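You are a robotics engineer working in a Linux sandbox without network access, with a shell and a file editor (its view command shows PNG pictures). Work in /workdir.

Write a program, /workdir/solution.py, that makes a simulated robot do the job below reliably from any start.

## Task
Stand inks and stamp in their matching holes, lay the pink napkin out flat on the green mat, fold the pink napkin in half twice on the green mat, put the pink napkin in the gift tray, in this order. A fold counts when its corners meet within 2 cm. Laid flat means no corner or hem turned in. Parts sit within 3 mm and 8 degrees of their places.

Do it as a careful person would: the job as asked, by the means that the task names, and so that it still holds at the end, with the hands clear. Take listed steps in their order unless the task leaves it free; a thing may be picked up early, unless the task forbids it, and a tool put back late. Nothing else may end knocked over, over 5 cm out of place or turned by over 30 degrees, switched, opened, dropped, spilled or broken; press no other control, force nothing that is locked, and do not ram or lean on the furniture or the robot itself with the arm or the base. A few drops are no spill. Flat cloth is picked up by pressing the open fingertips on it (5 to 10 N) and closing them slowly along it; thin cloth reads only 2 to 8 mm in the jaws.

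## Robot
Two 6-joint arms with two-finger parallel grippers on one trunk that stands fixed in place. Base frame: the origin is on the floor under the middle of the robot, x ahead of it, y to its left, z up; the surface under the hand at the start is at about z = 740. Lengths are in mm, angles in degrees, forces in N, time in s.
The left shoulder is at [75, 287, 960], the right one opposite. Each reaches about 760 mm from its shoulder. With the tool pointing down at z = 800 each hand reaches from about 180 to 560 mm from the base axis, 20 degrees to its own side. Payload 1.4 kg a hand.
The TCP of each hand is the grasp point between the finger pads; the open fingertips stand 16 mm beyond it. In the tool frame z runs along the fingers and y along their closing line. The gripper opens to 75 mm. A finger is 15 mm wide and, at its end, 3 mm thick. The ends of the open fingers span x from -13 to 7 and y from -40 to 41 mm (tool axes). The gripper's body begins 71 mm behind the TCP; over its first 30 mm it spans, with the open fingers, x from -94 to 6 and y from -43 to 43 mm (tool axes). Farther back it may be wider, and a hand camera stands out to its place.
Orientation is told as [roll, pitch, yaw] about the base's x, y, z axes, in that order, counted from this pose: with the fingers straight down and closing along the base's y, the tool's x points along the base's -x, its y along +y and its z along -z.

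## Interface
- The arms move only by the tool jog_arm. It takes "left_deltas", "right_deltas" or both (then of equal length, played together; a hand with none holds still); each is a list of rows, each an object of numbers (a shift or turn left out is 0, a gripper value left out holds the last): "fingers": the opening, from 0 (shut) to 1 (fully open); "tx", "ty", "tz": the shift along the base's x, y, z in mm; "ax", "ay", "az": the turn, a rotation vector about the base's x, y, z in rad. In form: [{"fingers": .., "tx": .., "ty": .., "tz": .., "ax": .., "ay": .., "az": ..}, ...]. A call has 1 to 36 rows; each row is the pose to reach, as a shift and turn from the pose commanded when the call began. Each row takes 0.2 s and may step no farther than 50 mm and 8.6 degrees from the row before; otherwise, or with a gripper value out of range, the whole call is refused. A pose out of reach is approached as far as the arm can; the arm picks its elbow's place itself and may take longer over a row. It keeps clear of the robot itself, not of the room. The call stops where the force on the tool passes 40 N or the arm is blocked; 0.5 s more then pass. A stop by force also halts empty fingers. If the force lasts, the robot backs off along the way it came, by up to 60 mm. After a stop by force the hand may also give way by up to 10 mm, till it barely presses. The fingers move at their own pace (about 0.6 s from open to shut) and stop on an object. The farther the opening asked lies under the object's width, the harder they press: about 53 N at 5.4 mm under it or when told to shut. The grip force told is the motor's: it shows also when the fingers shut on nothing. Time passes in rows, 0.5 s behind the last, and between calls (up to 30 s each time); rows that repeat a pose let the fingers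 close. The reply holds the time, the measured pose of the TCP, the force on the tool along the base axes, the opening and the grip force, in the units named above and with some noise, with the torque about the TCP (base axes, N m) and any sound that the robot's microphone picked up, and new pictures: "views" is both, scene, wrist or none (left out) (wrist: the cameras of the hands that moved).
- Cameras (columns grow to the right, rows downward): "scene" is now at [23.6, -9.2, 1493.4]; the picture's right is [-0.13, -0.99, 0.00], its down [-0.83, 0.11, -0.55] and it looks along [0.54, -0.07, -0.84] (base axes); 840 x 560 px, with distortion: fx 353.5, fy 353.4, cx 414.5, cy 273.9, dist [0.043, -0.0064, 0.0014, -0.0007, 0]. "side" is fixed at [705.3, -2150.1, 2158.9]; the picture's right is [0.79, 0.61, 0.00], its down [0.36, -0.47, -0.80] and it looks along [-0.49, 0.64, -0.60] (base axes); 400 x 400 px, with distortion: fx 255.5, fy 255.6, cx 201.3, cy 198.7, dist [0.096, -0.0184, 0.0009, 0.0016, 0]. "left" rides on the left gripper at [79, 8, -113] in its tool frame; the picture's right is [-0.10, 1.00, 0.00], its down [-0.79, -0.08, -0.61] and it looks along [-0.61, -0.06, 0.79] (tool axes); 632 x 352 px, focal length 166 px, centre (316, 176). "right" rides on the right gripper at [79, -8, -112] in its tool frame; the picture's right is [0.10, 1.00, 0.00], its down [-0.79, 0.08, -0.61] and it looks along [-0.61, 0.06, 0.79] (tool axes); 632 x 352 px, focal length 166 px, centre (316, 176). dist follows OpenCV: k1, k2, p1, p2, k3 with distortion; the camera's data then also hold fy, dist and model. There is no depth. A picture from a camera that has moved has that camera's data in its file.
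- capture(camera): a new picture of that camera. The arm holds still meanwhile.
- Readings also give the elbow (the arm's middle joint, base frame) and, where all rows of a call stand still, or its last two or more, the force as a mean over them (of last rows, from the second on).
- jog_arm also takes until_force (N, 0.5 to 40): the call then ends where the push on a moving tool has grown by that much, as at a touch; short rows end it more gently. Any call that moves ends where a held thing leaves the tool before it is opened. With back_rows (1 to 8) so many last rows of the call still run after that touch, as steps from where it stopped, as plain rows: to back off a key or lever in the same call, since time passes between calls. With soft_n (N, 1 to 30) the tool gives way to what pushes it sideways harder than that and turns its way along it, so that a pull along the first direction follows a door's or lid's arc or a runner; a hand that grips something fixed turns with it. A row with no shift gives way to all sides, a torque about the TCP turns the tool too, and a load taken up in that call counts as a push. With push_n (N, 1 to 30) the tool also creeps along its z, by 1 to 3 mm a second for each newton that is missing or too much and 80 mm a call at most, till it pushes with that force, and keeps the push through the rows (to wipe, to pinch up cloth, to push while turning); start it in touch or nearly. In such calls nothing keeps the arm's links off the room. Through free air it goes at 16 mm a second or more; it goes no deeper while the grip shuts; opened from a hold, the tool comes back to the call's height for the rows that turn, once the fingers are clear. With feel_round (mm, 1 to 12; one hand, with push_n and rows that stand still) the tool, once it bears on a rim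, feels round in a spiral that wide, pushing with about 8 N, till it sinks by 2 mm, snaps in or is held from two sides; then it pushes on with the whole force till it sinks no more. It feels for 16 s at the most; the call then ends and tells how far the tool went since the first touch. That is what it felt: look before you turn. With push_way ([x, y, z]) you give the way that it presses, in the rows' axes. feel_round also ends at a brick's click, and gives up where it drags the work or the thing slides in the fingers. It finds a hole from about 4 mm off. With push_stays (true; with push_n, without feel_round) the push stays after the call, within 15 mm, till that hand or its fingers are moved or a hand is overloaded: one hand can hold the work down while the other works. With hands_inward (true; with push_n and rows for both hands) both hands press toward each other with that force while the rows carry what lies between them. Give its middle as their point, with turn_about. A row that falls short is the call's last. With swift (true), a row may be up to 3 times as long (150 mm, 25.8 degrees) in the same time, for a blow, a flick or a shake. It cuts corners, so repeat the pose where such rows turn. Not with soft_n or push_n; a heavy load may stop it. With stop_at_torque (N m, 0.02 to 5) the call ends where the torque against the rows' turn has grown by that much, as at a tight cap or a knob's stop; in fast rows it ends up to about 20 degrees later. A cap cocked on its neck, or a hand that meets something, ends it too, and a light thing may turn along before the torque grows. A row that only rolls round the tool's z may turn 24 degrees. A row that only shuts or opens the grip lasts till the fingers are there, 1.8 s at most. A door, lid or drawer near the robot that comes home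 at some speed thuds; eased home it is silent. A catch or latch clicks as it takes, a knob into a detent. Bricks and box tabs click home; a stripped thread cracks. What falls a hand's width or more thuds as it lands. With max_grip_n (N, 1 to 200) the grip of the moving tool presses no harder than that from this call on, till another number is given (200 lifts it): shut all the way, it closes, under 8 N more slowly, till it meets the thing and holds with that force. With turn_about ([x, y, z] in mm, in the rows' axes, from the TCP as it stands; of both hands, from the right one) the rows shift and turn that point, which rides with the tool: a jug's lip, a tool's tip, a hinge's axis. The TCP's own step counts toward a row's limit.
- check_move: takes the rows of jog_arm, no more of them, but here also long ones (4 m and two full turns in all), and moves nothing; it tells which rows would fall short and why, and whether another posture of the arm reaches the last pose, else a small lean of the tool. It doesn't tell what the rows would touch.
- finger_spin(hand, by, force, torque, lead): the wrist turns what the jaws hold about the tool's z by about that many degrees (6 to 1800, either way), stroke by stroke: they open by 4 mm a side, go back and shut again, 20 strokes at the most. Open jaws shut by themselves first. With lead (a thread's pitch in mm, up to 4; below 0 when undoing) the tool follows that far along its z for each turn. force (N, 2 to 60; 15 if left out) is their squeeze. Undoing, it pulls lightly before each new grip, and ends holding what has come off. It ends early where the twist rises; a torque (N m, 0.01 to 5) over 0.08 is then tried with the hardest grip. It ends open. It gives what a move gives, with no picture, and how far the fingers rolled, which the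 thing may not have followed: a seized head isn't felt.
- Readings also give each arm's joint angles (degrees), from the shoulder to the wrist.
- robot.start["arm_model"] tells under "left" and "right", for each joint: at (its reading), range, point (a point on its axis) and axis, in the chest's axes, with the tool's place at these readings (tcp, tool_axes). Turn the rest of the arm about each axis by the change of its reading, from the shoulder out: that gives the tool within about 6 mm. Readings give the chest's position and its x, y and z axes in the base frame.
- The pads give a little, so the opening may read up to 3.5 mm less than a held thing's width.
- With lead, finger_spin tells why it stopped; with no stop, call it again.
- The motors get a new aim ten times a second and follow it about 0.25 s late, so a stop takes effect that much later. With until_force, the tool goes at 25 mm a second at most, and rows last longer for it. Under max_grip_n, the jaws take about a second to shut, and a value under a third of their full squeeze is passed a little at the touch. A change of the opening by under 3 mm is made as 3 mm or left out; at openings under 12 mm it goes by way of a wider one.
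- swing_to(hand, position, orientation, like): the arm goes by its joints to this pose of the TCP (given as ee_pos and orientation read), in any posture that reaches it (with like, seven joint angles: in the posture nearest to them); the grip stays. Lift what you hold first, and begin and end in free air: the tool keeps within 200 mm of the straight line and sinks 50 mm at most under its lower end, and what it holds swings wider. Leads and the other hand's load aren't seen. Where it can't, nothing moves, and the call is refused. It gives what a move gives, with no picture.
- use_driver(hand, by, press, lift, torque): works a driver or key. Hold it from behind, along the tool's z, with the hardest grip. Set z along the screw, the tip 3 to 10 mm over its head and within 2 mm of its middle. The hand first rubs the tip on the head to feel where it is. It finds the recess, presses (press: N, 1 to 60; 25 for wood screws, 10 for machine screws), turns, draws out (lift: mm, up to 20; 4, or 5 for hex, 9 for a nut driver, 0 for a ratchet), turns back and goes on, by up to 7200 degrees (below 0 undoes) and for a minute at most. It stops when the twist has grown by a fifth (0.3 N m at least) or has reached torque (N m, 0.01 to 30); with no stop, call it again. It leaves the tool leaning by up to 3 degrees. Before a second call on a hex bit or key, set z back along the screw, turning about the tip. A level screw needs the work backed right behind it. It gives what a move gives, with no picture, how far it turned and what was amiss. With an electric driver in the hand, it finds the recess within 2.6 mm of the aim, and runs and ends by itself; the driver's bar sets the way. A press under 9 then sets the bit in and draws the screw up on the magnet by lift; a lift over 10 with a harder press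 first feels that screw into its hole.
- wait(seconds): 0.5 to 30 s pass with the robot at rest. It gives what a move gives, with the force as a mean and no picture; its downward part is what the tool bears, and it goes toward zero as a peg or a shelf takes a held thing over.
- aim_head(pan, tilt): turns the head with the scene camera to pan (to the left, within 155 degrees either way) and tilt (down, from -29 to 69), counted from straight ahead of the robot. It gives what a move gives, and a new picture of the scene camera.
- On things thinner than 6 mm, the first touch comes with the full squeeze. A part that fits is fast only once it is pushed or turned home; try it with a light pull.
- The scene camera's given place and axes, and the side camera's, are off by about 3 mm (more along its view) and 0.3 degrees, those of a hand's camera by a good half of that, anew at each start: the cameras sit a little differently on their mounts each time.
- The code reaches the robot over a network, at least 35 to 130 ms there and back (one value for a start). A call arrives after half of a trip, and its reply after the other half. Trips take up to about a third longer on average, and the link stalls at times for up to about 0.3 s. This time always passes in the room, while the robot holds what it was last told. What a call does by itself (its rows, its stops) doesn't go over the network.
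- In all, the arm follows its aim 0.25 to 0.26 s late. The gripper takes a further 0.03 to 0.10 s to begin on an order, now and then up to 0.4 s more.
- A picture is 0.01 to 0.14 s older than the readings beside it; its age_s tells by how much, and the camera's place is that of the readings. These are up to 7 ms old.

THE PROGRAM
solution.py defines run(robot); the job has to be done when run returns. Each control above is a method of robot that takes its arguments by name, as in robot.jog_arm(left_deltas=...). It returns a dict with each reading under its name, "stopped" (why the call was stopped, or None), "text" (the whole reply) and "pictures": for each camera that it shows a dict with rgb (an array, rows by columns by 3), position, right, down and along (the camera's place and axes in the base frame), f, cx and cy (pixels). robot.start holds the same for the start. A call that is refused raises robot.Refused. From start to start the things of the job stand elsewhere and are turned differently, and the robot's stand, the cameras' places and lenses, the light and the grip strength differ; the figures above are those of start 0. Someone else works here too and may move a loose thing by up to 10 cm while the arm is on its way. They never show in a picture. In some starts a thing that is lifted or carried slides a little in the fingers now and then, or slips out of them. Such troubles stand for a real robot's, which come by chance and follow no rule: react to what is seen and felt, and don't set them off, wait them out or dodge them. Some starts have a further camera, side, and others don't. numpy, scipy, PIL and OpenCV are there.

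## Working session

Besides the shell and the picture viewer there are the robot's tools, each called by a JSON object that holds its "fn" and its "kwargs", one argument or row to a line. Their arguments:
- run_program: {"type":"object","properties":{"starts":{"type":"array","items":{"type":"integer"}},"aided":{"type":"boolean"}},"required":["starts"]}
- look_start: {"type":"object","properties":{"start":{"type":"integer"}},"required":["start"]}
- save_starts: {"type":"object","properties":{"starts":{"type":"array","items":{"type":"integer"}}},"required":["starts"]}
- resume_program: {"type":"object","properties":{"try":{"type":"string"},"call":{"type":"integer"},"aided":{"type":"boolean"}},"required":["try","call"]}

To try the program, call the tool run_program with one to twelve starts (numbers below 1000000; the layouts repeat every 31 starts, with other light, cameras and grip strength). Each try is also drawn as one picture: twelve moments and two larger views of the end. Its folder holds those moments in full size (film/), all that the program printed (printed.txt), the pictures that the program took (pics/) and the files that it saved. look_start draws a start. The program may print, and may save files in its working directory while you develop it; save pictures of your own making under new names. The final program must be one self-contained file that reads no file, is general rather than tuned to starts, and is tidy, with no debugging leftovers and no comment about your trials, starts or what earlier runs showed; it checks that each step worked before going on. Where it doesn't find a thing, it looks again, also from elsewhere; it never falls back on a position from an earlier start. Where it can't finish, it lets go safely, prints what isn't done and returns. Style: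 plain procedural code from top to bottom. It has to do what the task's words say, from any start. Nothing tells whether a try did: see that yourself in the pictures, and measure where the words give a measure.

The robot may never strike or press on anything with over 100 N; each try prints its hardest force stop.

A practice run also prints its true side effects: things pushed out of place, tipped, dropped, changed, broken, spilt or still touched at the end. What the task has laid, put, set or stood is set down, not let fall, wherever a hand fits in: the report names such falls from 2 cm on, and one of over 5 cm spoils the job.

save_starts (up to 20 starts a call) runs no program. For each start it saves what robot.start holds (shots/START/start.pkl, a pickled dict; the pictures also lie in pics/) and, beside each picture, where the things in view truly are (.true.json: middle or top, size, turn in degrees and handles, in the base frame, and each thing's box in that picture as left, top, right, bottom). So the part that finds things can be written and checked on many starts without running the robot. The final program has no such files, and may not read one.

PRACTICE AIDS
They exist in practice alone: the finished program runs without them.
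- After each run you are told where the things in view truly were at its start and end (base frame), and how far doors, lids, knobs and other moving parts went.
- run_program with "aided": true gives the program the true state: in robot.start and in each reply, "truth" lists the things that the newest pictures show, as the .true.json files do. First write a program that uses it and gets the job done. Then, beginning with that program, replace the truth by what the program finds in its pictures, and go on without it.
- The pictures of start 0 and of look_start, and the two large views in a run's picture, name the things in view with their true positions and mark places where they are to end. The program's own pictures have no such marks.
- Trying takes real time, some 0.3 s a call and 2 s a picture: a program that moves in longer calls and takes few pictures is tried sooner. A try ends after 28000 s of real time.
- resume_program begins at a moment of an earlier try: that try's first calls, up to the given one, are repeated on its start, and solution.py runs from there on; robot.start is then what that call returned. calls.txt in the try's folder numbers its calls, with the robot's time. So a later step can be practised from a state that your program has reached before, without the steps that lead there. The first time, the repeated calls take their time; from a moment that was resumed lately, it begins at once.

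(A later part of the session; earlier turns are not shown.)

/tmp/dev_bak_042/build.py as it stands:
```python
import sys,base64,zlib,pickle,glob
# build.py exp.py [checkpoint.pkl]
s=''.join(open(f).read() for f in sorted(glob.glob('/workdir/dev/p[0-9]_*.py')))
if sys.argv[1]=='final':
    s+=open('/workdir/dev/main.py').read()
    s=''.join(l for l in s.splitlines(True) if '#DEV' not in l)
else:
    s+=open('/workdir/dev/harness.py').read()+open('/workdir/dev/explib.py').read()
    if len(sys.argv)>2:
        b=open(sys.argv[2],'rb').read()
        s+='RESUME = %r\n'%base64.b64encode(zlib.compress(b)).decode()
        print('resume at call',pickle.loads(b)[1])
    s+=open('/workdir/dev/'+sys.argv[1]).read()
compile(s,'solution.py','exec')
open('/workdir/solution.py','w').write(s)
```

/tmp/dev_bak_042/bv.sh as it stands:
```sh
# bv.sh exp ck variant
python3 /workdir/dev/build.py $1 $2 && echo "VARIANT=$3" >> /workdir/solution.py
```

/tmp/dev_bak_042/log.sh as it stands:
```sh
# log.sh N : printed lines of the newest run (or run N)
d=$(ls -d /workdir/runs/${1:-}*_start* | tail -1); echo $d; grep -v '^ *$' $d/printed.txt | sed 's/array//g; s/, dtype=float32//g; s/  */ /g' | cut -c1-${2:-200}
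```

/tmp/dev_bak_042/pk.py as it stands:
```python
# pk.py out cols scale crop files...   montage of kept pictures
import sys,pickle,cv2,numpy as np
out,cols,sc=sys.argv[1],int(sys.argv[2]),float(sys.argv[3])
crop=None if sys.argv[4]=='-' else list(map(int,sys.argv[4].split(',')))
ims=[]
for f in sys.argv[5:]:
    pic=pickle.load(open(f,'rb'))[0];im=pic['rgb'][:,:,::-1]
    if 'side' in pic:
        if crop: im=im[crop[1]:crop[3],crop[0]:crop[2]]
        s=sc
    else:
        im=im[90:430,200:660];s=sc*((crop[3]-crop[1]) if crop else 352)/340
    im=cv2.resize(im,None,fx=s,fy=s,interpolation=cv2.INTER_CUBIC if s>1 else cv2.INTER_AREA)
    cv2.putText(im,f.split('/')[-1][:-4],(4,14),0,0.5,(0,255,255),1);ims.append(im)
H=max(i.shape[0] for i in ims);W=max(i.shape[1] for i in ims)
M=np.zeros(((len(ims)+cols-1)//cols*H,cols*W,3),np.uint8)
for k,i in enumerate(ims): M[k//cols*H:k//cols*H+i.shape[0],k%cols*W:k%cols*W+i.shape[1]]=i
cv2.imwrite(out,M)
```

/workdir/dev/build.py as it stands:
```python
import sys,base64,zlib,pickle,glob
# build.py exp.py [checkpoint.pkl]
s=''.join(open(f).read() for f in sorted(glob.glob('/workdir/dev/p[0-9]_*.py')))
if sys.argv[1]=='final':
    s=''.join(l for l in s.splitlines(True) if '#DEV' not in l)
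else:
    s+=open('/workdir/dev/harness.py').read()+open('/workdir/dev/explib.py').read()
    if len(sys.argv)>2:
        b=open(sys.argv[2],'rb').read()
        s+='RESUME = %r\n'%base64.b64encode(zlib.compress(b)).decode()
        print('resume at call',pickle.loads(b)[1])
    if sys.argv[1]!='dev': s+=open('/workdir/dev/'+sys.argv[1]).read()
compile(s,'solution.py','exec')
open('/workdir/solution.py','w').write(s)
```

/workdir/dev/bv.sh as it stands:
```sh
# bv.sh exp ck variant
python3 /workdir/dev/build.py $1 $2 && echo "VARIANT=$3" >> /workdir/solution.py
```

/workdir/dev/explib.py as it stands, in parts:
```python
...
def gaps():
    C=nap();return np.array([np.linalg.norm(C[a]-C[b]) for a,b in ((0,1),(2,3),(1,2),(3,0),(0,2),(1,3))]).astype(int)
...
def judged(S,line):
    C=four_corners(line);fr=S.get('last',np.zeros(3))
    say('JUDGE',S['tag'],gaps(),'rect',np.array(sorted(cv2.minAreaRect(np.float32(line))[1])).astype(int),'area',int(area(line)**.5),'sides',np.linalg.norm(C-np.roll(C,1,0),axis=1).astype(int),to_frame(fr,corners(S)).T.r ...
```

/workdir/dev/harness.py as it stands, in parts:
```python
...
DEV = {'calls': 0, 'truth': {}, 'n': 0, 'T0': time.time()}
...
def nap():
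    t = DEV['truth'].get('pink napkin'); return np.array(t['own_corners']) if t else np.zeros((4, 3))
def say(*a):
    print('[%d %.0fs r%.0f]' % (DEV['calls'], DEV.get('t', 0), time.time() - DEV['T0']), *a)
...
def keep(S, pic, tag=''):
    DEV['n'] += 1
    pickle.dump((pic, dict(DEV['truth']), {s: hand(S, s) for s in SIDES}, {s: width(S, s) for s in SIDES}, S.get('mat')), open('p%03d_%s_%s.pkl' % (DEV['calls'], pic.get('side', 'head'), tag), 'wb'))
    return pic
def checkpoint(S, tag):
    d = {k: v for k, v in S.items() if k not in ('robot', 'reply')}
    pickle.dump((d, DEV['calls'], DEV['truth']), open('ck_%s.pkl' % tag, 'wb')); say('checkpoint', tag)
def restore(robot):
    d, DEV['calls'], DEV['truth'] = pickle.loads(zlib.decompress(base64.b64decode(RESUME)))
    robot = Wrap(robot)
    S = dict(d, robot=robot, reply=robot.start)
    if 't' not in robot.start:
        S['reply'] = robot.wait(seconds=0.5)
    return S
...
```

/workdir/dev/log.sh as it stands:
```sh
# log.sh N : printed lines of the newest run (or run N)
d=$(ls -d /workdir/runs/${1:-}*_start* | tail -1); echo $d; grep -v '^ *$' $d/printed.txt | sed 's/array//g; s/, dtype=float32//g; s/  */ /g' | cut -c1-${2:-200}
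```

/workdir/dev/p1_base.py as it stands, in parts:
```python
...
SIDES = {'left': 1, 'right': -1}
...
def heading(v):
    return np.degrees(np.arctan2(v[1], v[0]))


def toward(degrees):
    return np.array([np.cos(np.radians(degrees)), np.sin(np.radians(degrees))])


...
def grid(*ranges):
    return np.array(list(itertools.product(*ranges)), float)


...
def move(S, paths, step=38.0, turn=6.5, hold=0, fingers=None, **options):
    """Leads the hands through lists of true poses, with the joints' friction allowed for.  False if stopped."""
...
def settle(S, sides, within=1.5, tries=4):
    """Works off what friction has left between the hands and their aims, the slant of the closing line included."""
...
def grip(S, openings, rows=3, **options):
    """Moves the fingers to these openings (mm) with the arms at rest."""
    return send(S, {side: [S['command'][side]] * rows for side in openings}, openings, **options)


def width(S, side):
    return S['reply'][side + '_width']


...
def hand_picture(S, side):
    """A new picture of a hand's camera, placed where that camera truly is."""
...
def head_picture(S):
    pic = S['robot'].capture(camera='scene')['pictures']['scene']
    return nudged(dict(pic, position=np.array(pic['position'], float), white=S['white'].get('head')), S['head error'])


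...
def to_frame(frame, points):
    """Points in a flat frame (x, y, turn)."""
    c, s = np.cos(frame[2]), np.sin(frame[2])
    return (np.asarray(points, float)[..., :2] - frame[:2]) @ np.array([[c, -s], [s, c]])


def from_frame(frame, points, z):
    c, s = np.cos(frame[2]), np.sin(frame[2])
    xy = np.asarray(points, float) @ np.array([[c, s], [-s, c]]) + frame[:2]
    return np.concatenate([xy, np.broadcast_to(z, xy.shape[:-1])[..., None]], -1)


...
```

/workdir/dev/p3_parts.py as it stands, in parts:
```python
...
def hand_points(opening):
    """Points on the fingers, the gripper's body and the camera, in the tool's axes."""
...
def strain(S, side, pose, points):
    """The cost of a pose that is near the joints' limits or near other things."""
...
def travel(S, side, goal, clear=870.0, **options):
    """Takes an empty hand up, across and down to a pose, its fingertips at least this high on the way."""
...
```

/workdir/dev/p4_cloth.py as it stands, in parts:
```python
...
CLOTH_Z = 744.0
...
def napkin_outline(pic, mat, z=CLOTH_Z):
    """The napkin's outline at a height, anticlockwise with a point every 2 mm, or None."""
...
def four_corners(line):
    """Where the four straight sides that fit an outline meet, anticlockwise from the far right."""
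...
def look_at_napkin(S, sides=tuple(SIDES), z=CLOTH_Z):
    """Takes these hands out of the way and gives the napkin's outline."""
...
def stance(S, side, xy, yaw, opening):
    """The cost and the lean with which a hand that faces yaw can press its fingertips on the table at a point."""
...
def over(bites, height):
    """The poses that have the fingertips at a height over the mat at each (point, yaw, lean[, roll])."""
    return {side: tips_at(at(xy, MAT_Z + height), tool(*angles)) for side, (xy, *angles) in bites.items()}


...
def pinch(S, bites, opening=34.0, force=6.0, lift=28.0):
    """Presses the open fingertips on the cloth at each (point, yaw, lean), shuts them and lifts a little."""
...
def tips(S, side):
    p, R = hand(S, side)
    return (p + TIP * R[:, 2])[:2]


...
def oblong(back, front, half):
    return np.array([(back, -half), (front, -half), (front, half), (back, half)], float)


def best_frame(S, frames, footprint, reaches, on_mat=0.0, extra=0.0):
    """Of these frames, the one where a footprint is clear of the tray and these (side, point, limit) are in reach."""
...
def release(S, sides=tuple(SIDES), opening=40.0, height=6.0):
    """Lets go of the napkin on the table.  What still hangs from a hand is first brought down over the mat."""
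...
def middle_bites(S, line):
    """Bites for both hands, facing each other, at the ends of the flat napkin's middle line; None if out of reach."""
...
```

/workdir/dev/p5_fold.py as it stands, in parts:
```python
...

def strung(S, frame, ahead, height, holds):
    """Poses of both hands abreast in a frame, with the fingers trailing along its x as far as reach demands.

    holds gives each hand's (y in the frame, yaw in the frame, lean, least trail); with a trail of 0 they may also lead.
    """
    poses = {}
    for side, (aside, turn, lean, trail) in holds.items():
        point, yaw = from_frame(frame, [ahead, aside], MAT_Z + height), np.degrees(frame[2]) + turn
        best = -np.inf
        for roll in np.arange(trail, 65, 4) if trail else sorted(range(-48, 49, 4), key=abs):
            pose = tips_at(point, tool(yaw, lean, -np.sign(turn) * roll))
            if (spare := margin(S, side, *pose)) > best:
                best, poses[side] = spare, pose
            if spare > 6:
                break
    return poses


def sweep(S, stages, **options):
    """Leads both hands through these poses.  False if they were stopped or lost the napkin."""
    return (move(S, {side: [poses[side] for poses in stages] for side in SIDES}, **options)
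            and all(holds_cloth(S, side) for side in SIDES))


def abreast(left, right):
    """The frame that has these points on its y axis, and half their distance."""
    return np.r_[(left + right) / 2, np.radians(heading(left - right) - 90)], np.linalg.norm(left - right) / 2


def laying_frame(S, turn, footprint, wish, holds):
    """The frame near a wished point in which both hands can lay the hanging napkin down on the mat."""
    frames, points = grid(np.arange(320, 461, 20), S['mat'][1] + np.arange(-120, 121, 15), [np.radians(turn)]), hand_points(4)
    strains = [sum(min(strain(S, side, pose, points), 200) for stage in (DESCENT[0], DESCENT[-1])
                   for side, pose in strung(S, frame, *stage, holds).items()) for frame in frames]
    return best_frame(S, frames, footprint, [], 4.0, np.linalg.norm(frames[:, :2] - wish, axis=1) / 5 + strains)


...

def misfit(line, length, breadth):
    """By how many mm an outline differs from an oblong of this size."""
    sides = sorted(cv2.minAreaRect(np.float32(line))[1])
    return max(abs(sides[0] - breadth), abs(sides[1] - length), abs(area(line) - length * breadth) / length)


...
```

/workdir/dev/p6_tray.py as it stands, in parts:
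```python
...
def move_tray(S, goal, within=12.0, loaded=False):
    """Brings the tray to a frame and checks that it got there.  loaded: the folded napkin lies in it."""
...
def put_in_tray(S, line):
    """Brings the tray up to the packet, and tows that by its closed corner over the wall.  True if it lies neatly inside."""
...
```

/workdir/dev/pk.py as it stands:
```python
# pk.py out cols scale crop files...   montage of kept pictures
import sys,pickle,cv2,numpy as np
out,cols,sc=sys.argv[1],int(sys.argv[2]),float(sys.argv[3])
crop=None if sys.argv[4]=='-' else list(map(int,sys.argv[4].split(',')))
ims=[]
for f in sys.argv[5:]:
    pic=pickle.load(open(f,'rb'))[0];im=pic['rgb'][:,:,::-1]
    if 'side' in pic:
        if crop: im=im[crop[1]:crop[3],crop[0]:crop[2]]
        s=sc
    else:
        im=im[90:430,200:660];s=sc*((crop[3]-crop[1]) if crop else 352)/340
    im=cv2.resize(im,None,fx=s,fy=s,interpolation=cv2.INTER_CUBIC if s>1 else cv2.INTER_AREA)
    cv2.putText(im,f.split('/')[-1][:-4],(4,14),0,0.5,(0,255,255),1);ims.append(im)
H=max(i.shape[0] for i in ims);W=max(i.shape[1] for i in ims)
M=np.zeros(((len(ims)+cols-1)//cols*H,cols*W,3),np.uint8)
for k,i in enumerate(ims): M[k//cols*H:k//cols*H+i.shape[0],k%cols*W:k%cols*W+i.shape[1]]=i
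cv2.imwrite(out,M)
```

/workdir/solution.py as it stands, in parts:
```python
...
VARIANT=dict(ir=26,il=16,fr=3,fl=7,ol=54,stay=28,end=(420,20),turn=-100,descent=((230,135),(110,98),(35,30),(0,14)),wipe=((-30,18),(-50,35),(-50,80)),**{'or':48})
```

View /tmp/a.png

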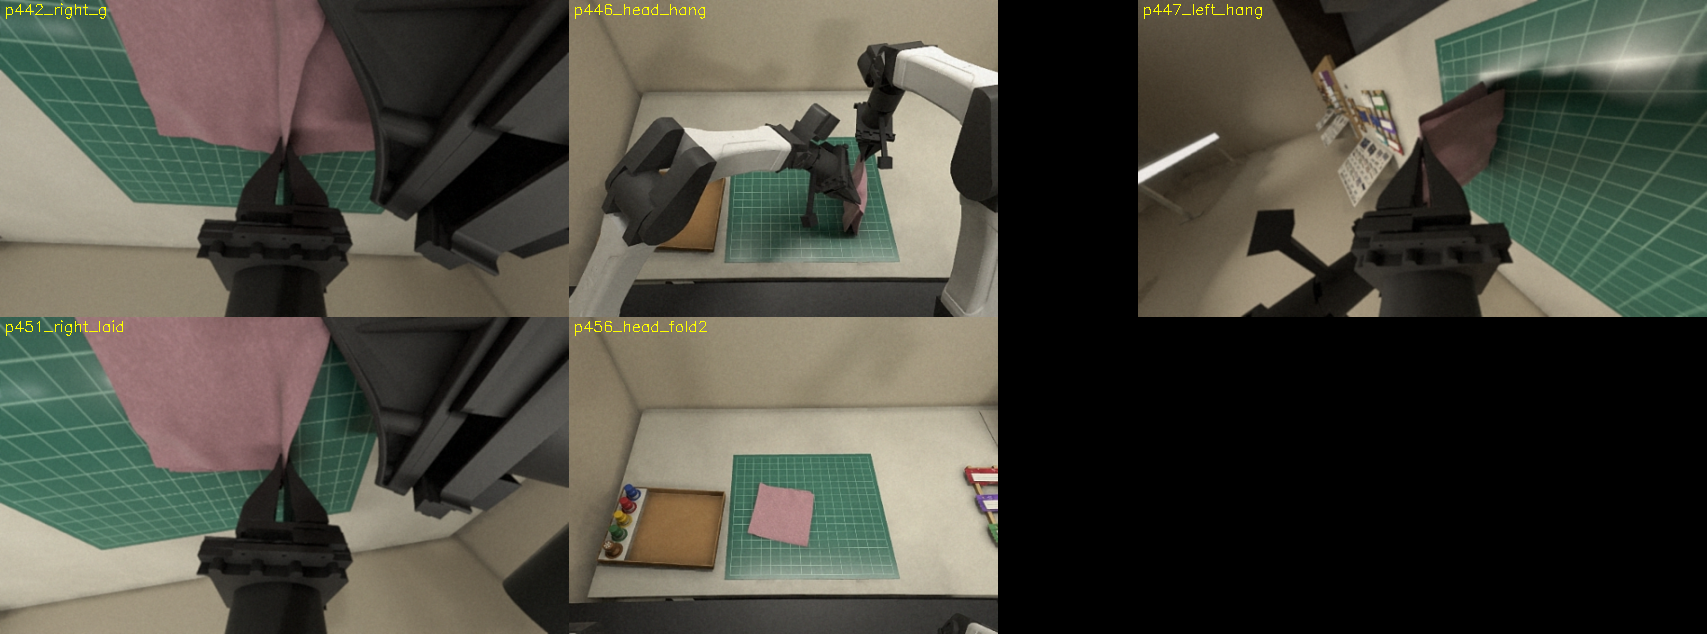

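```bash
cd /workdir; cp dev/p5_fold.py dev/old_p5b.py; python3 - <<'E'
s=open('dev/p5_fold.py').read()
a=s.index('HANG = '); b=s.index('def strung')
s=s[:a]+'''# The way of the fingertips in laying the hanging napkin down for each fold, as (distance still to go, height).
FIRST_DESCENT = ((240, 168), (135, 122), (45, 26), (0, 14))
SECOND_DESCENT = ((230, 140), (110, 100), (35, 30), (0, 14))


'''+s[b:]
a=s.index('def laying_frame'); b=s.index('def misfit')
s=s[:a]+'''def laying_frame(S, wish, turns, descent, footprint, holds):
    """The frame near a wished (x, y, turn) in which both hands can lay the hanging napkin down on the mat."""
    frames, points = grid(np.arange(320, 501, 20), S['mat'][1] + np.arange(-120, 151, 15), np.radians(turns)), hand_points(4)
    costs = np.linalg.norm(frames[:, :2] - wish[:2], axis=1) / 5 + np.abs(np.degrees(frames[:, 2]) - wish[2])
    costs += [sum(min(strain(S, side, pose, points), 200) for stage in (descent[0], descent[-1])
                  for side, pose in strung(S, frame, *stage, holds).items()) for frame in frames]
    return best_frame(S, frames, footprint, [], 4.0, costs)


def lay_doubled(S, start, frame, descent, holds, later):
    """Lifts the napkin in one frame, changes to the later holds and lays it down to trail along another frame's x."""
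    ahead, height = descent[0]
    goal = np.r_[from_frame(frame, [ahead, 0], 0)[:2], frame[2]]
    stages = []
    for share in np.linspace(0, 1, 7):
        now = {side: np.add(holds[side], np.subtract(later[side], holds[side]) * [share, share, share, 0]) for side in SIDES}
        stages.append(strung(S, start + (goal - start) * share, 0, height + 8 * (1 - share), now))
    if not (sweep(S, stages[:1], step=24) and sweep(S, stages[1:] + [strung(S, frame, ahead, height, later)], step=26, turn=5, hold=3)):
        return False
    settle(S, SIDES, 4, 1)
    say('hanging', to_frame(frame, corners(S)).T.round().tolist(), nap()[:, 2] - 742, [width(S, side) for side in SIDES])  #DEV
    path = [np.add(a, np.subtract(b, a) * share) for a, b in zip(descent, descent[1:]) for share in (0.5, 1)]
    S['last'] = frame  #DEV
    return sweep(S, [strung(S, frame, ahead, height, later) for ahead, height in path], step=26, hold=2)


def fold_once(S, line):
    """Lifts the flat napkin along its middle line and lays it down doubled, the fold toward the robot."""
    bites = middle_bites(S, line)
    start, half = abreast(bites['left'][0], bites['right'][0])
    holds = {side: (sign * (half + 6), -90 * sign, bites[side][2], 0) for side, sign in SIDES.items()}
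    later = {side: hold[:3] + (40,) for side, hold in holds.items()}
    frame = laying_frame(S, (340, 0, 0), [0], FIRST_DESCENT, oblong(-10, 140, 142), later)
    say('fold once', frame, half, to_frame(start, corners(S)).T.round().tolist(), nap()[:, 2] - 742)  #DEV
    if pinch(S, bites):
        lay_doubled(S, start, frame, FIRST_DESCENT, holds, later)


def fold_again(S, line):
    """Lifts the doubled napkin along its short middle line and lays it down in four layers, the new fold to the left.

    The left hand's pinch at the closed side raises a ridge in both layers, which the right hand takes at the open side.
    """
    corners = four_corners(line)
    far, near = (corners[0] + corners[1]) / 2, (corners[2] + corners[3]) / 2
    yaw = heading(far - near)
    spots = {'left': near + 16 * toward(yaw), 'right': far - 26 * toward(yaw) + 3.5 * toward(yaw - 90)}
    bites = {side: (spot, yaw, stance(S, side, spot, yaw, 54)[1]) for side, spot in spots.items()}
    if any(lean is None for _, _, lean in bites.values()):
        return
    start, half = abreast(spots['right'], spots['left'])
    holds = {'left': (-half, 90, bites['left'][2], 52), 'right': (half, 90, bites['right'][2], 0)}
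    frame = laying_frame(S, (460, 40, -115), [-95, -105, -115], SECOND_DESCENT, oblong(-10, 130, 78), holds)
    say('fold again', frame * [1, 1, 57.3], half, holds)  #DEV
    a = nap()  #DEV
    if not (pinch(S, {'left': bites['left']}, 54, 7) and move(S, strung(S, start, 0, 28, {'left': holds['left']}), hold=1)):
        return
    settle(S, ['left'], 2, 2)
    say('ridge', (to_frame(start, nap()) - to_frame(start, a)).T.round().tolist())  #DEV
    if not pinch(S, {'right': bites['right']}, 48, 3, 16):
        return
    say('taken', (to_frame(start, nap()) - to_frame(start, a)).T.round().tolist())  #DEV
    if lay_doubled(S, start, frame, SECOND_DESCENT, holds, holds):
        grip(S, dict.fromkeys(SIDES, 24))
        move(S, {'right': [strung(S, frame, *stage, holds)['right'] for stage in ((-30, 18), (-50, 35), (-50, 80))]}, step=10)
        p, R = S['aim']['left']
        move(S, {'left': (p - 35 * R[:, 2], R)}, step=14)


'''+s[b:]
open('dev/p5_fold.py','w').write(s)
E
cat dev/plan.py; cat dev/mock.py
```

```text
# planning check on ideal outlines for extreme mats
import sys,pickle,numpy as np,os
src=open('/workdir/solution.py').read();G={};exec(compile(src,'solution.py','exec'),G);globals().update({k:v for k,v in G.items() if not k.startswith('__')})
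os.chdir('/tmp/x');S0=pickle.load(open('/workdir/runs/045_start2/ck_twice.pkl','rb'))[0]
LOG=[]
def fmove(S,paths,**k):
    for side,p in paths.items():
        for pose in (p if isinstance(p,list) else [p]):
            LOG.append((side,margin(S,side,*pose),room(S,side,pose,hand_points(20)),pose[0].round()));S['aim'][side]=pose
    return True
G.update(move=fmove,settle=lambda *a,**k:None,grip=lambda *a,**k:True,hand=lambda S,s:S['aim'][s],width=lambda S,s:2.0,say=lambda *a:None,pressing=lambda S,s,p,f:p,miss=lambda S,s:np.zeros(3),keep=lambda *a:None)
def rep(tag,*a):
    print('  ',tag,*a,[(s,int(min(l[1] for l in LOG if l[0]==s)),int(min(l[2] for l in LOG if l[0]==s))) for s in SIDES if any(l[0]==s for l in LOG)]);print('      ',[(l[0][0],int(l[1]),int(l[2]),l[3].tolist()) for l in LOG if l[1]<2 or l[2]<3][:5]) if any(l[1]<2 or l[2]<3 for l in LOG) else 0;LOG.clear()
def box(fr,a,b,h): return resampled(from_frame(fr,oblong(a,b,h),0)[:,:2])
for mx,my,t in [(375,-100,(10,230,-149)),(375,100,(60,290,20)),(525,-100,(-40,300,90)),(525,100,(0,280,-90)),(450,0,(0,300,170)),(450,100,(0,300,0))]:
    S=dict(S0,mat=np.array([mx,my,0.]),model={s:np.zeros(15) for s in SIDES},aim={s:parked(s) for s in SIDES},reply={'left_force':[0,0,0],'right_force':[0,0,0]})
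    S=with_tray(S,np.array([mx+t[0],my+t[1],np.radians(t[2])]));print(mx,my,t);G['move_tray']=lambda S,g,w:(print('   park',g*[1,1,57.3],wall_grip(S,g)[0]),S.update(with_tray(S,g)));make_room(S)
    fp=flat_place(S,-1);fold_once(S,box(fp,-158,158,158));rep('once',fp[:2],S['last'])
    S['aim']={s:parked(s) for s in SIDES};fold_again(S,box(S['last'],-20,137,158));rep('again',S['last']*[1,1,57.3])
    line=box(S['last']+[0,0,-0.03],-28,130,79);print('   off mat',off_rim(S['mat'],line).max().round());S['aim']={s:parked(s) for s in SIDES}
    c=closed_corner(line);fr,sl=dock(S,c);print('   dock',fr*[1,1,57.3],sl,'swerve',wrap(np.degrees(lane(fr,sl)[2]-c[2])).round(),'faults',tray_faults(S,fr[None]).round(),'grip',[round(min(wall_grip(S,f)[0],999)) for f in way_between(S['tray'],fr,4)[1:]])
    S=with_tray(S,fr);nip(S,c,19);rep('nip');fmove(S,{'left':[towing(S,lane(fr,sl),*st) for st in TOW]});rep('tow')
# mock.py checkpoint.pkl head pictures...  : runs solution.py on a perfect robot that shows these pictures in turn
import sys,pickle,base64,zlib,os,numpy as np
src=open('/workdir/solution.py').read();G={};exec(compile(src,'solution.py','exec'),G)
ck=open(sys.argv[1],'rb').read();G['RESUME']=base64.b64encode(zlib.compress(ck)).decode();S0=pickle.loads(ck)[0]
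pics=[pickle.load(open(f,'rb'))[0] for f in sys.argv[2:]];os.chdir('/tmp/x')
Rot=G['Rotation'];DOWN=G['DOWN']
class Mock:
    Refused=ValueError
    def __init__(s):
        s.pose={k:G['forward'](k,S0['command'][k]) for k in ('left','right')};s.w=dict(left=75,right=75);s.t=0;s.start=s.reply()
    def reply(s):
        r={'t':s.t,'stopped':None,'text':'t: 0','pictures':{k:s.pic(k) for k in s.pose}}
        for k,(p,R) in s.pose.items():
            r[k+'_ee_pos']=list(p);r[k+'_orientation']=list(Rot.from_matrix(R@DOWN).as_euler('xyz',degrees=True));r[k+'_width']=s.w[k];r[k+'_force']=[0,0,0];r[k+'_joint angles']=[0]*7
        return r
    def pic(s,k):
        p,R=s.pose[k];A=R@np.array([[0,1,0],[-.79,0,-.61],[-.61,0,.79]]).T
        return dict(rgb=np.zeros((352,632,3),np.uint8),position=p+R@[79,0,-112],right=A[:,0],down=A[:,1],along=A[:,2],f=166,cx=316,cy=176)
    def jog_arm(s,**k):
        for side in s.pose:
            rows=k.get(side+'_deltas')
            if not rows: continue
            p0,R0=last=s.pose[side];assert len(rows)<=36
            for r in rows:
                p=p0+[r.get(a,0) for a in('tx','ty','tz')];R=G['rot']([r.get(a,0) for a in('ax','ay','az')])@R0
                assert np.linalg.norm(p-last[0])<=50 and np.degrees(np.linalg.norm(G['rotvec'](R@last[1].T)))<=8.6
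                last=p,R
                if 'fingers' in r: s.w[side]=max(75*r['fingers'],1.5)
            s.pose[side]=last;n=len(rows)
            if os.environ.get('V'): print('   ',side,n,(p+16*R[:,2]).round(),np.degrees(G['inverse'](side,p,R)).round(),s.w[side])
        s.t+=0.2*n+0.6;return s.reply()
    def wait(s,**k): return s.reply()
    def aim_head(s,**k): return s.capture()
    def capture(s,**k):
        r=s.reply();r['pictures']={'scene':G['nudged'](pics.pop(0) if len(pics)>1 else pics[0],-S0['head error'])};return r
G['run'](Mock())
```

```bash
cd /workdir; mkdir -p /tmp/x; python3 dev/build.py dev; time python3 dev/plan.py 2>&1 | cut -c1-260
```

```text
375 -100 (10, 230, -149)
   park [ 385.  260. -179.] 1.347750414519009
   once [ 351. -126.] [360. -70.   0.] [('left', 6, 33), ('right', 7, 52)]
   again [ 460.    5. -115.] [('left', 4, 9), ('right', 4, 84)]
   off mat -22.0
   dock [ 342.   269.9 -202.7] 1.0 swerve 4.0 faults [20.] grip [1, 1, 1]
   nip [('left', 19, 18)]
   tow [('left', 32, 4)]
375 100 (60, 290, 20)
   park [435. 450.  10.] 1.347750414519009
   once [351.  74.] [360.  70.   0.] [('left', 6, 44), ('right', 9, 52)]
   again [ 460.   70. -115.] [('left', 20, 33), ('right', -8, 64)]
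       [('r', -8, 149, [465.0, 66.0, 885.0])]
   off mat -22.0
   dock [ 356.4  338.6 -206.7] 1.0 swerve 0.0 faults [0.] grip [1, 1, 1]
   nip [('left', 24, 19)]
   tow [('left', 41, 4)]
525 -100 (-40, 300, 90)
   park [485. 270. 110.] 1.347750414519009
   once [501. -74.] [380. -70.   0.] [('left', -8, 38), ('right', 7, 52)]
       [('l', -8, 107, [501.0, 66.0, 886.0])]
   again [ 500.   35. -115.] [('left', -4, 12), ('right', -8, 74)]
       [('l', -4, 133, [375.0, -70.0, 886.0]), ('r', -8, 178, [490.0, -74.0, 886.0])]
   off mat -14.0
   dock [ 354.1  289.6 -194.7] 1.0 swerve 12.0 faults [38.] grip [1, 1, 1]
   nip [('left', 16, 16)]
   tow [('left', 33, 4)]
525 100 (0, 280, -90)
   once [501.  74.] [380.  70.   0.] [('left', 7, 45), ('right', -8, 52)]
       [('r', -8, 213, [501.0, -66.0, 886.0])]
   again [ 500.   70. -115.] [('left', 7, 29), ('right', -8, 57)]
       [('r', -8, 163, [484.0, 66.0, 885.0])]
   off mat -28.0
   dock [ 368.5  330.5 -120.7] -1.0 swerve -4.0 faults [0.] grip [1, 1, 1]
   nip [('left', 19, 17)]
   tow [('left', 35, 6)]
450 0 (0, 300, 170)
   park [450. 350. 170.] 1.347750414519009
   once [426. -26.] [340.   0.   0.] [('left', 6, 52), ('right', 7, 52)]
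   again [ 460.   45. -115.] [('left', 20, 31), ('right', -8, 84)]
       [('r', -8, 165, [450.0, -4.0, 886.0])]
   off mat -71.0
   dock [ 356.4  313.6 -206.7] 1.0 swerve 0.0 faults [0.] grip [1, 1, 1]
   nip [('left', 23, 19)]
   tow [('left', 39, 4)]
450 100 (0, 300, 0)
   once [426.  74.] [360.  70.   0.] [('left', 7, 36), ('right', 7, 52)]
   again [ 460.   70. -115.] [('left', 20, 24), ('right', -8, 64)]
       [('r', -8, 149, [465.0, 66.0, 885.0])]
   off mat -28.0
   dock [ 356.4  338.6 -206.7] 1.0 swerve 0.0 faults [0.] grip [1, 1, 1]
   nip [('left', 24, 19)]
   tow [('left', 41, 4)]
real	0m8.620s
user	0m8.693s
sys	0m0.047s
```

```bash
cd /workdir; cat > dev/exp42.py <<'E'
def run(robot):
    S=restore(robot)
    try:
        line=napkin_outline(head_picture(S),S['mat'],CLOTH_Z+2)
        fold_again(S,line)
        release(S, opening=26, height=14)
        S['tag']='fold2';line=look_at_napkin(S,z=CLOTH_Z+2);judged(S,line);checkpoint(S,'twice')
        say('put',put_in_tray(S,line));checkpoint(S,'in')
        move_tray(S, S['tray home'], 16, loaded=True)
        S['tag'] = 'home';line = look_at_napkin(S, z=CLOTH_Z + 4);judged(S, line)
    except Exception: print(traceback.format_exc())
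    print(' \n'*1100)
E
sh dev/bv.sh exp42.py runs/055_start2/ck_once.pkl "0"
```

```text
resume at call 419
```

{"fn": "resume_program", "kwargs": {
  "try": "055_start2",
  "call": 419,
  "aided": true
}}

```text
start 2: the program ran to its end; ended at 797 s after 69 calls; force stops 0; side effects: none; picture: runs/061_start2/film.png
truly, at the start (base frame, mm): gift tray middle [388.0, 220.0, 754.0], turned -149.0 degrees; blue ink bottle middle [219.0, -226.0, 769.0], turned 35.0 degrees; red ink bottle middle [311.0, -356.0, 769.0], turned 108.0 degrees; yellow ink bottle middle [404.0, -383.0, 769.0], turned -34.0 degrees; green ink bottle middle [259.0, -396.0, 769.0], turned 0.0 degrees; snowflake stamp middle [424.0, -454.0, 767.0], turned 18.0 degrees; pink napkin middle [561.0, -326.0, 756.0], its own corners [[530.0, -233.0, 744.0], [513.0, -313.0, 741.0], [552.0, -492.0, 741.0], [644.0, -270.0, 741.0]], 32% lying open; green mat top [425.0, -100.0, 742.0], turned -90.0 degrees; gift tray top [405.0, 194.0, 746.0], turned -149.0 degrees
truly, at the end (base frame, mm): gift tray middle [386.0, 220.0, 754.0], turned -148.0 degrees; blue ink bottle middle [397.0, 352.0, 773.0], turned -177.0 degrees; red ink bottle middle [364.0, 331.0, 773.0], turned -112.0 degrees; yellow ink bottle middle [331.0, 311.0, 773.0], turned 110.0 degrees; green ink bottle middle [298.0, 290.0, 773.0], turned 150.0 degrees; snowflake stamp middle [264.0, 268.0, 771.0], turned 178.0 degrees; pink napkin middle [452.0, -12.0, 746.0], its own corners [[493.0, -103.0, 743.0], [474.0, -115.0, 743.0], [513.0, -103.0, 743.0], [526.0, -79.0, 750.0]], 27% lying open; green mat top [425.0, -100.0, 742.0], turned -90.0 degrees; gift tray top [403.0, 194.0, 746.0],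 turned -148.0 degrees; green album page middle [347.0, -615.0, 755.0], turned -87.0 degrees
y off [-1.7  0.1] 0.7161972439135127
[488 797s r208] home open 0.27 top 767.0 [[493, -103, 743], [474, -115, 743], [513, -103, 743], [526, -79, 750]] 
[488 797s r208] JUDGE home [22 28 40 41 20 63] rect [173 182] area 161 sides [183 185 155 140] [[392, 392, 404, 391], [-20, -43, -4, 20]] [1 1 1 8]
```

```bash
cd /workdir; sh dev/log.sh "" 260; python3 dev/pk.py /tmp/a.png 2 1.5 - $(ls -d runs/*_start* | tail -1)/p*.pkl
```

```text
/workdir/runs/061_start2
[420 673s r3] fold again [ 460. 35.5 -115. ] 56.40045 {'left': (np.float32(-56.40045), 90, 3, 52), 'right': (np.float32(56.40045), 90, 3, 0)}
[429 696s r51] pinch [('left', ([356.1, -71.4, -0.9, 3. ]))] [([-4.1, 5.5, 11.7])] [([-3.8, 3.4])] [2.9]
[432 700s r65] ridge [[15.0, 14.0, -11.0, -17.0], [-38.0, -38.0, -21.0, -22.0]]
[440 714s r101] pinch [('right', ([468.7, -76.6, -0.9, 3. ]))] [([-2.3, 0.3, 9.2])] [([-2.5, 0.3])] [7.3]
[440 714s r101] taken [[30.0, 23.0, -21.0, -32.0], [-24.0, -29.0, -15.0, -14.0]]
[443 720s r116] hanging [[232.0, 212.0, 249.0, 253.0], [68.0, 56.0, 82.0, 78.0]] [ 6. 1. 9. 27.] [2.9, 7.3]
[449 738s r152] fold2 open 0.28 top 767.0 [[493, -103, 743], [474, -115, 743], [513, -103, 743], [526, -78, 749]] 
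[449 738s r152] JUDGE fold2 [22 28 40 41 20 64] rect [175 182] area 164 sides [181 180 157 151] [[111, 130, 103, 75], [88, 76, 106, 107]] [1 1 1 7]
[449 738s r152] checkpoint twice
[450 738s r153] dock [(20, [299.0, 266.0, -191.0], 1, 4), (20, [313.0, 272.0, -195.0], 1, 0), (24, [327.0, 278.0, -199.0], 1, -4)]
[451 738s r155] tray off [74. 6.7] 7.791485920833111
[451 738s r155] carry tray [373.3 272.3 176.7] [299.3 265.6 168.9] 1.347750414519009 (-103, -45, 90, 5)
[459 752s r162] wall 2.4 [ 0.5 0.6 -2. ]
[468 767s r176] tray off [-3.9 -1.3] 0.22388040866030678
[469 767s r178] fold2 open 0.28 top 767.0 [[493, -103, 743], [474, -115, 743], [513, -103, 743], [526, -78, 749]] 
[469 767s r178] checkpoint staged469
[469 767s r178] put False
[469 767s r178] checkpoint in
[470 767s r179] tray off [-89.8 42. ] -42.13521102434589
[470 767s r179] carry tray [296.7 264.1 169.8] [386.5 222.1 211.9] 1.347750414519009 (-103, -45, 90, 5)
[478 781s r187] wall 2.4 [-0.6 -1.4 -0.1]
[487 797s r207] tray off [-1.7 0.1] 0.7161972439135127
[488 797s r208] home open 0.27 top 767.0 [[493, -103, 743], [474, -115, 743], [513, -103, 743], [526, -79, 750]] 
[488 797s r208] JUDGE home [22 28 40 41 20 63] rect [173 182] area 161 sides [183 185 155 140] [[392, 392, 404, 391], [-20, -43, -4, 20]] [1 1 1 8]
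```

View /tmp/a.png

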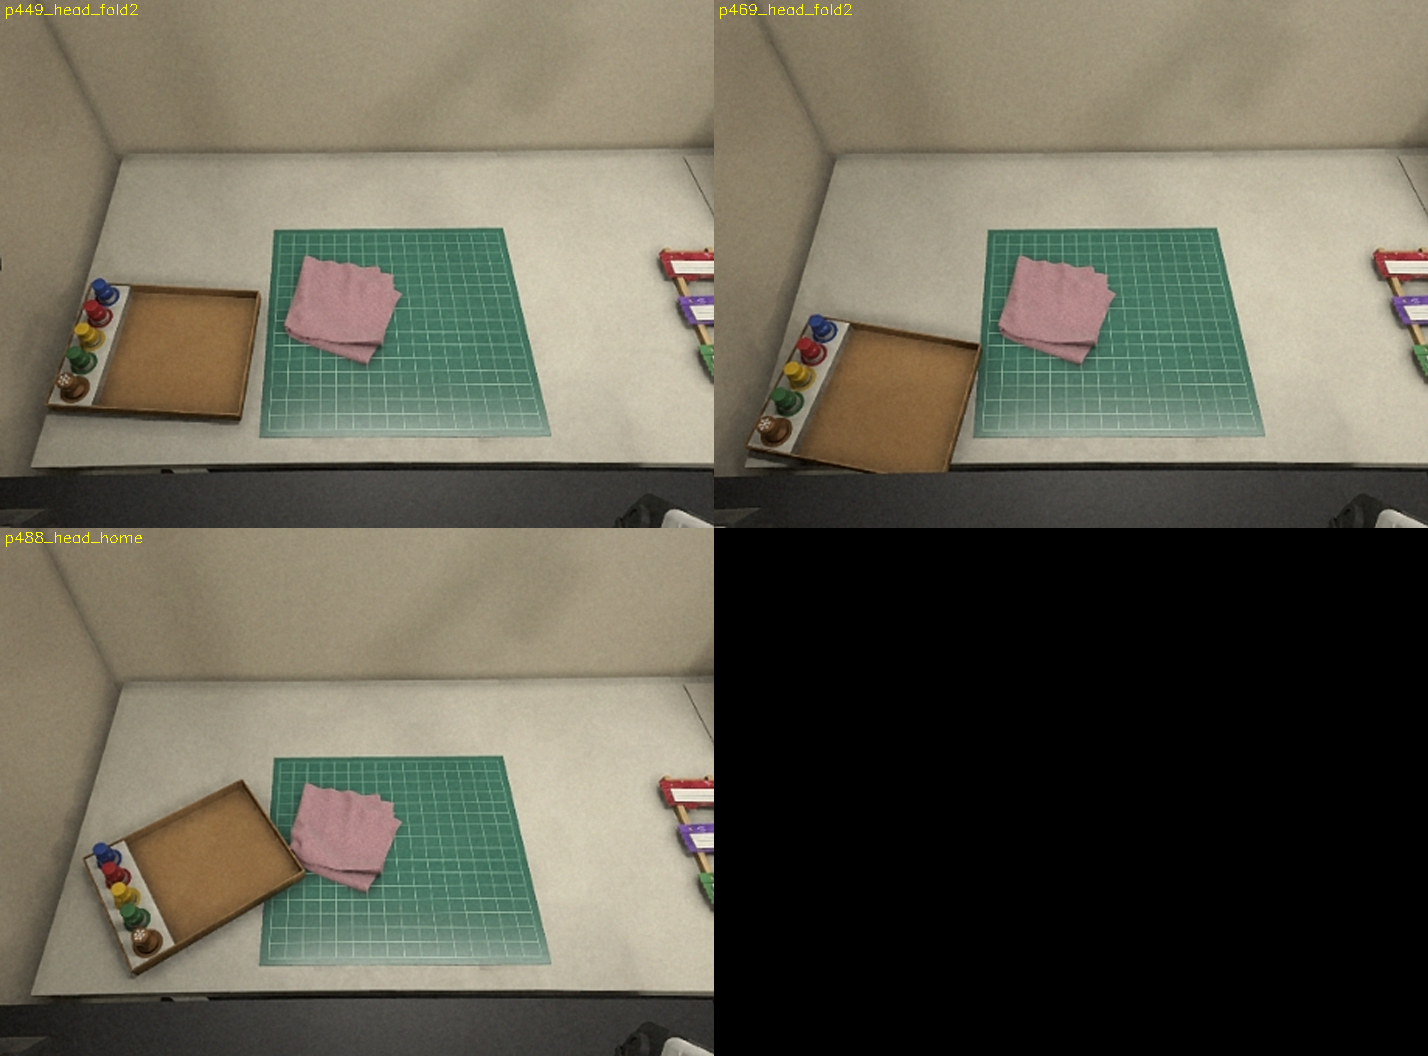

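```bash
cd /workdir; python3 dev/pk.py /tmp/a.png 2 3.2 200,30,450,210 runs/059_start2/p441_right_above.pkl runs/059_start2/p450_right_g.pkl runs/060_start2/p442_right_g.pkl runs/060_start2/p451_right_laid.pkl; ls runs/061_start2/film runs/061_start2/pics
```

```text
runs/061_start2/film:
00_673s.png
01_673s.png
02_673s.png
03_710s.png
04_738s.png
05_738s.png
06_767s.png
07_768s.png
08_768s.png
09_797s.png
10_797s.png
11_797s.png

runs/061_start2/pics:
472_scene.json
472_scene.png
473_scene.json
473_scene.png
503_scene.json
503_scene.png
504_scene.json
504_scene.png
505_scene.json
505_scene.png
522_scene.json
522_scene.png
523_scene.json
523_scene.png
524_scene.json
524_scene.png
541_scene.json
541_scene.png
542_scene.json
542_scene.png
```

View /tmp/a.png

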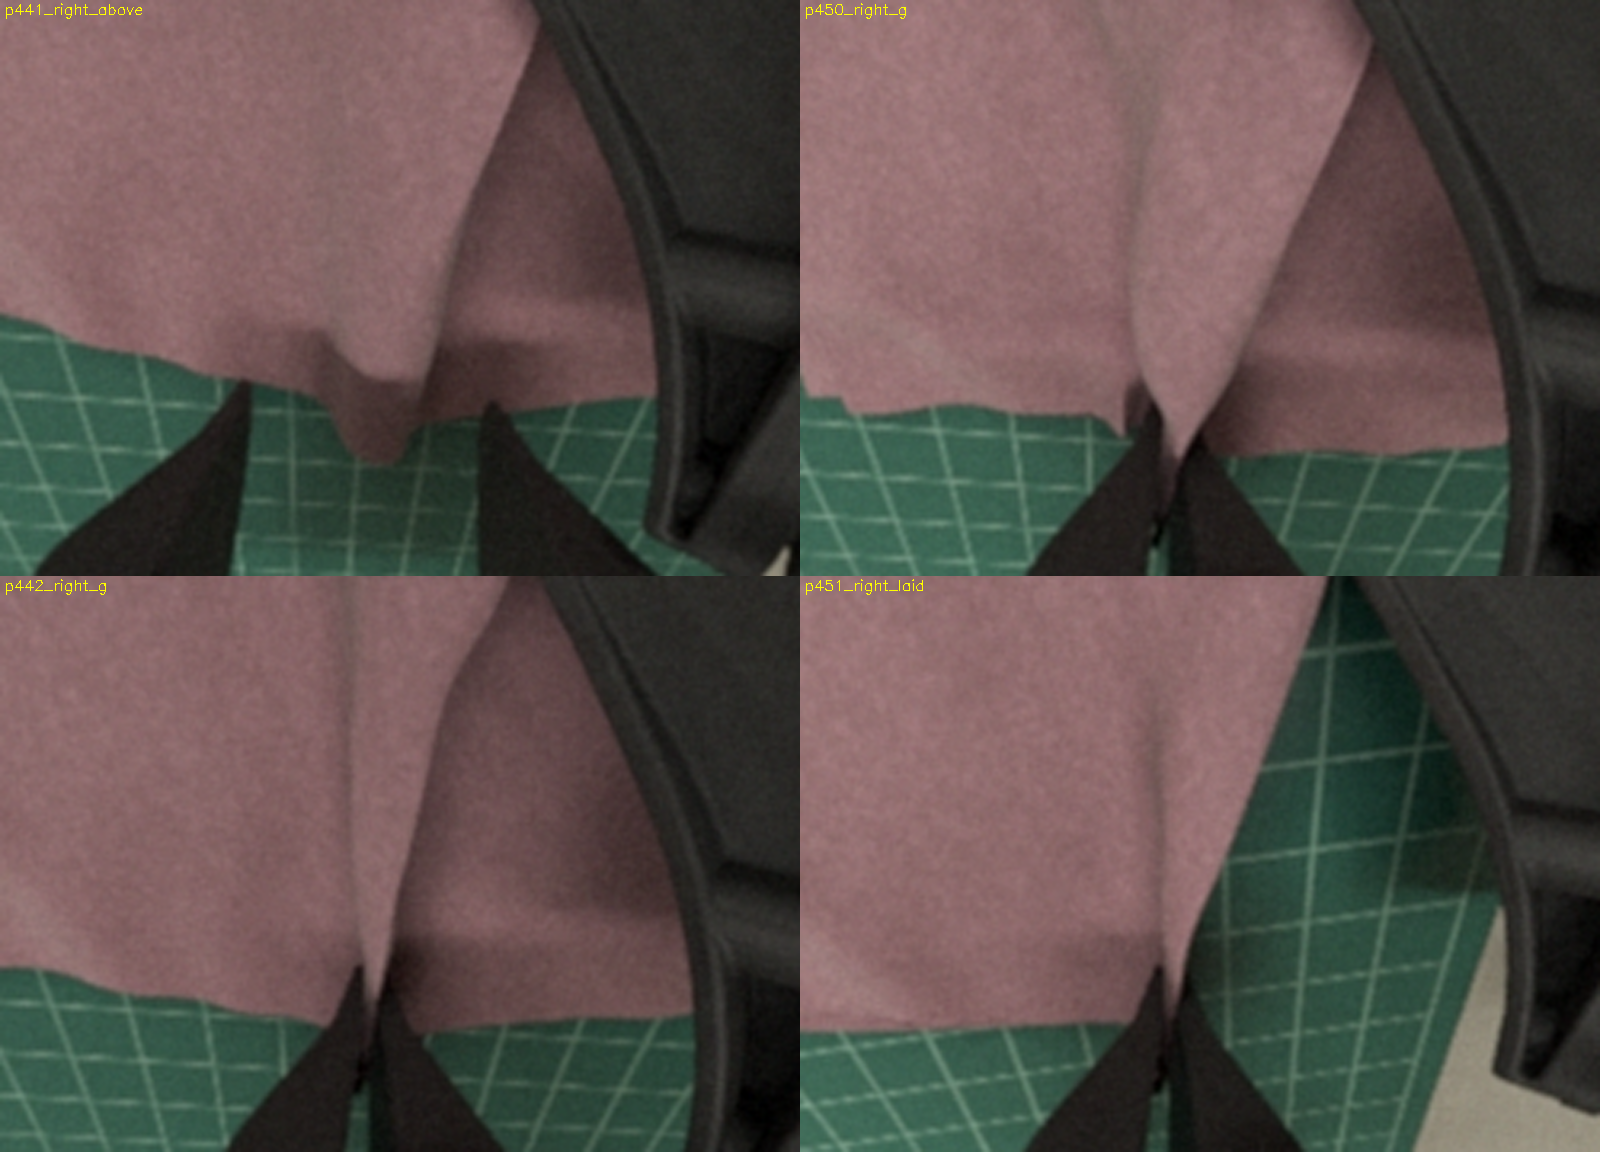

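```bash
cd /workdir; cat > dev/exp43.py <<'E'
def fold_again(S, line):
    V=VARIANT
    r=lambda a:np.round(a).astype(int).tolist()
    corners_ = four_corners(line)
    far, near = (corners_[0] + corners_[1]) / 2, (corners_[2] + corners_[3]) / 2
    yaw = heading(far - near)
    first=near + V['il'] * toward(yaw)+V.get('off',0)*toward(yaw-90)
    spots = {'right': far - (V['ir']+V['pull']) * toward(yaw), 'left': first - V['pull'] * toward(yaw)}
    half=np.linalg.norm(spots['right']-spots['left'])/2
    start=np.r_[(spots['right']+spots['left'])/2,np.radians(yaw-90)]
    frame=np.r_[V['end'],np.radians(V['turn'])];S['last']=frame
    a=nap()
    def log(t): say(t, r((to_frame(start, nap()) - to_frame(start, a)).T), r(nap()[:,2]-742), [width(S,s) for s in SIDES])
    def log2(t): say(t, r(to_frame(frame, corners(S)).T), r(nap()[:,2]-742), gaps(), [width(S,s) for s in SIDES], [r(to_frame(frame,tips(S,s))) for s in SIDES])
    ll = stance(S, 'left', first, yaw, V['ol'])[1]
    lr = stance(S, 'right', spots['right'], yaw, V['or'])[1]
    holds={'left':(-half,90,ll,52),'right':(half,90,lr,0)}
    pinch(S, {'left': (first, yaw, ll)}, V['ol'], V['fl'], V['stay']);log('left pinched')
    for s in (.5,1):
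        move(S,over({'left':(first-s*V['pull']*toward(yaw),yaw,ll)},V['stay']),step=8,hold=1);log('pulled')
    move(S, strung(S,start,0,V['stay'],{'left':holds['left']}),hold=1);settle(S,['left'],2,2);log('rolled')
    b={'right': (spots['right'], yaw, lr)}
    travel(S,'right',over(b,70)['right'],fingers={'right':V['or']},hold=1);keep(S,hand_picture(S,'right'),'above')
    move(S,over(b,V['h']),step=15,hold=1);settle(S,['right'],2,3);keep(S,hand_picture(S,'right'),'down');log('down')
    st=np.linspace(V['or'],0,8)[1:];grip(S,{'right':st},rows=8);log('right pinched')
    keep(S,hand_picture(S,'right'),'g')
    if lay_doubled(S, start, frame, SECOND_DESCENT, holds, holds):
        log2('laid');keep(S,hand_picture(S,'right'),'laid')
        grip(S, dict.fromkeys(SIDES, 24))
        move(S, {'right': [strung(S, frame, *stage, holds)['right'] for stage in ((-30, 18), (-50, 35), (-50, 80))]}, step=10)
        p, R = S['aim']['left']
        move(S, {'left': (p - 35 * R[:, 2], R)}, step=14)
def run(robot):
    S=restore(robot)
    try:
        line=napkin_outline(head_picture(S),S['mat'],CLOTH_Z+2)
        fold_again(S,line)
        S['tag']='fold2';line=look_at_napkin(S,z=CLOTH_Z+2);judged(S,line);checkpoint(S,'twice')
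    except Exception: print(traceback.format_exc())
    print(' \n'*1100)
E
sh dev/bv.sh exp43.py runs/055_start2/ck_once.pkl "dict(ir=26,il=16,fl=7,ol=50,stay=24,pull=36,h=9,end=(440,30),turn=-105,**{'or':60})"
```

```text
resume at call 419
```

{"fn": "resume_program", "kwargs": {
  "try": "055_start2",
  "call": 419,
  "aided": true
}}

```text
start 2: the program ran to its end; ended at 734 s after 34 calls; force stops 0; side effects: none; picture: runs/062_start2/film.png
truly, at the start (base frame, mm): gift tray middle [388.0, 220.0, 754.0], turned -149.0 degrees; blue ink bottle middle [219.0, -226.0, 769.0], turned 35.0 degrees; red ink bottle middle [311.0, -356.0, 769.0], turned 108.0 degrees; yellow ink bottle middle [404.0, -383.0, 769.0], turned -34.0 degrees; green ink bottle middle [259.0, -396.0, 769.0], turned 0.0 degrees; snowflake stamp middle [424.0, -454.0, 767.0], turned 18.0 degrees; pink napkin middle [561.0, -326.0, 756.0], its own corners [[530.0, -233.0, 744.0], [513.0, -313.0, 741.0], [552.0, -492.0, 741.0], [644.0, -270.0, 741.0]], 32% lying open; green mat top [425.0, -100.0, 742.0], turned -90.0 degrees; gift tray top [405.0, 194.0, 746.0], turned -149.0 degrees
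truly, at the end (base frame, mm): gift tray middle [374.0, 270.0, 753.0], turned 176.0 degrees; blue ink bottle middle [462.0, 370.0, 773.0], turned 147.0 degrees; red ink bottle middle [423.0, 372.0, 773.0], turned -148.0 degrees; yellow ink bottle middle [384.0, 375.0, 773.0], turned 74.0 degrees; green ink bottle middle [345.0, 378.0, 773.0], turned 114.0 degrees; snowflake stamp middle [305.0, 381.0, 771.0], turned 142.0 degrees; pink napkin middle [427.0, -28.0, 745.0], its own corners [[499.0, -109.0, 743.0], [495.0, -117.0, 745.0], [473.0, -114.0, 748.0], [468.0, -115.0, 753.0]], 27% lying open; green mat top [425.0, -100.0, 742.0], turned -90.0 degrees; gift tray top [372.0, 239.0, 744.0], turned 176.0 degrees; green album page middle [347.0, -615.0, 755.0], turned -87.0 degrees
453 734s r157] fold2 open 0.27 top 762.0 [[499, -109, 743], [495, -117, 745], [473, -114, 748], [468, -115, 753]] 
[453 734s r157] JUDGE fold2 [ 9  7 22 33 26 28] rect [161 180] area 161 sides [188 160 147 159] [[119, 127, 130, 132], [93, 91, 69, 64]] [ 1  3  6 11]
[453 734s r157] checkpoint twice
```

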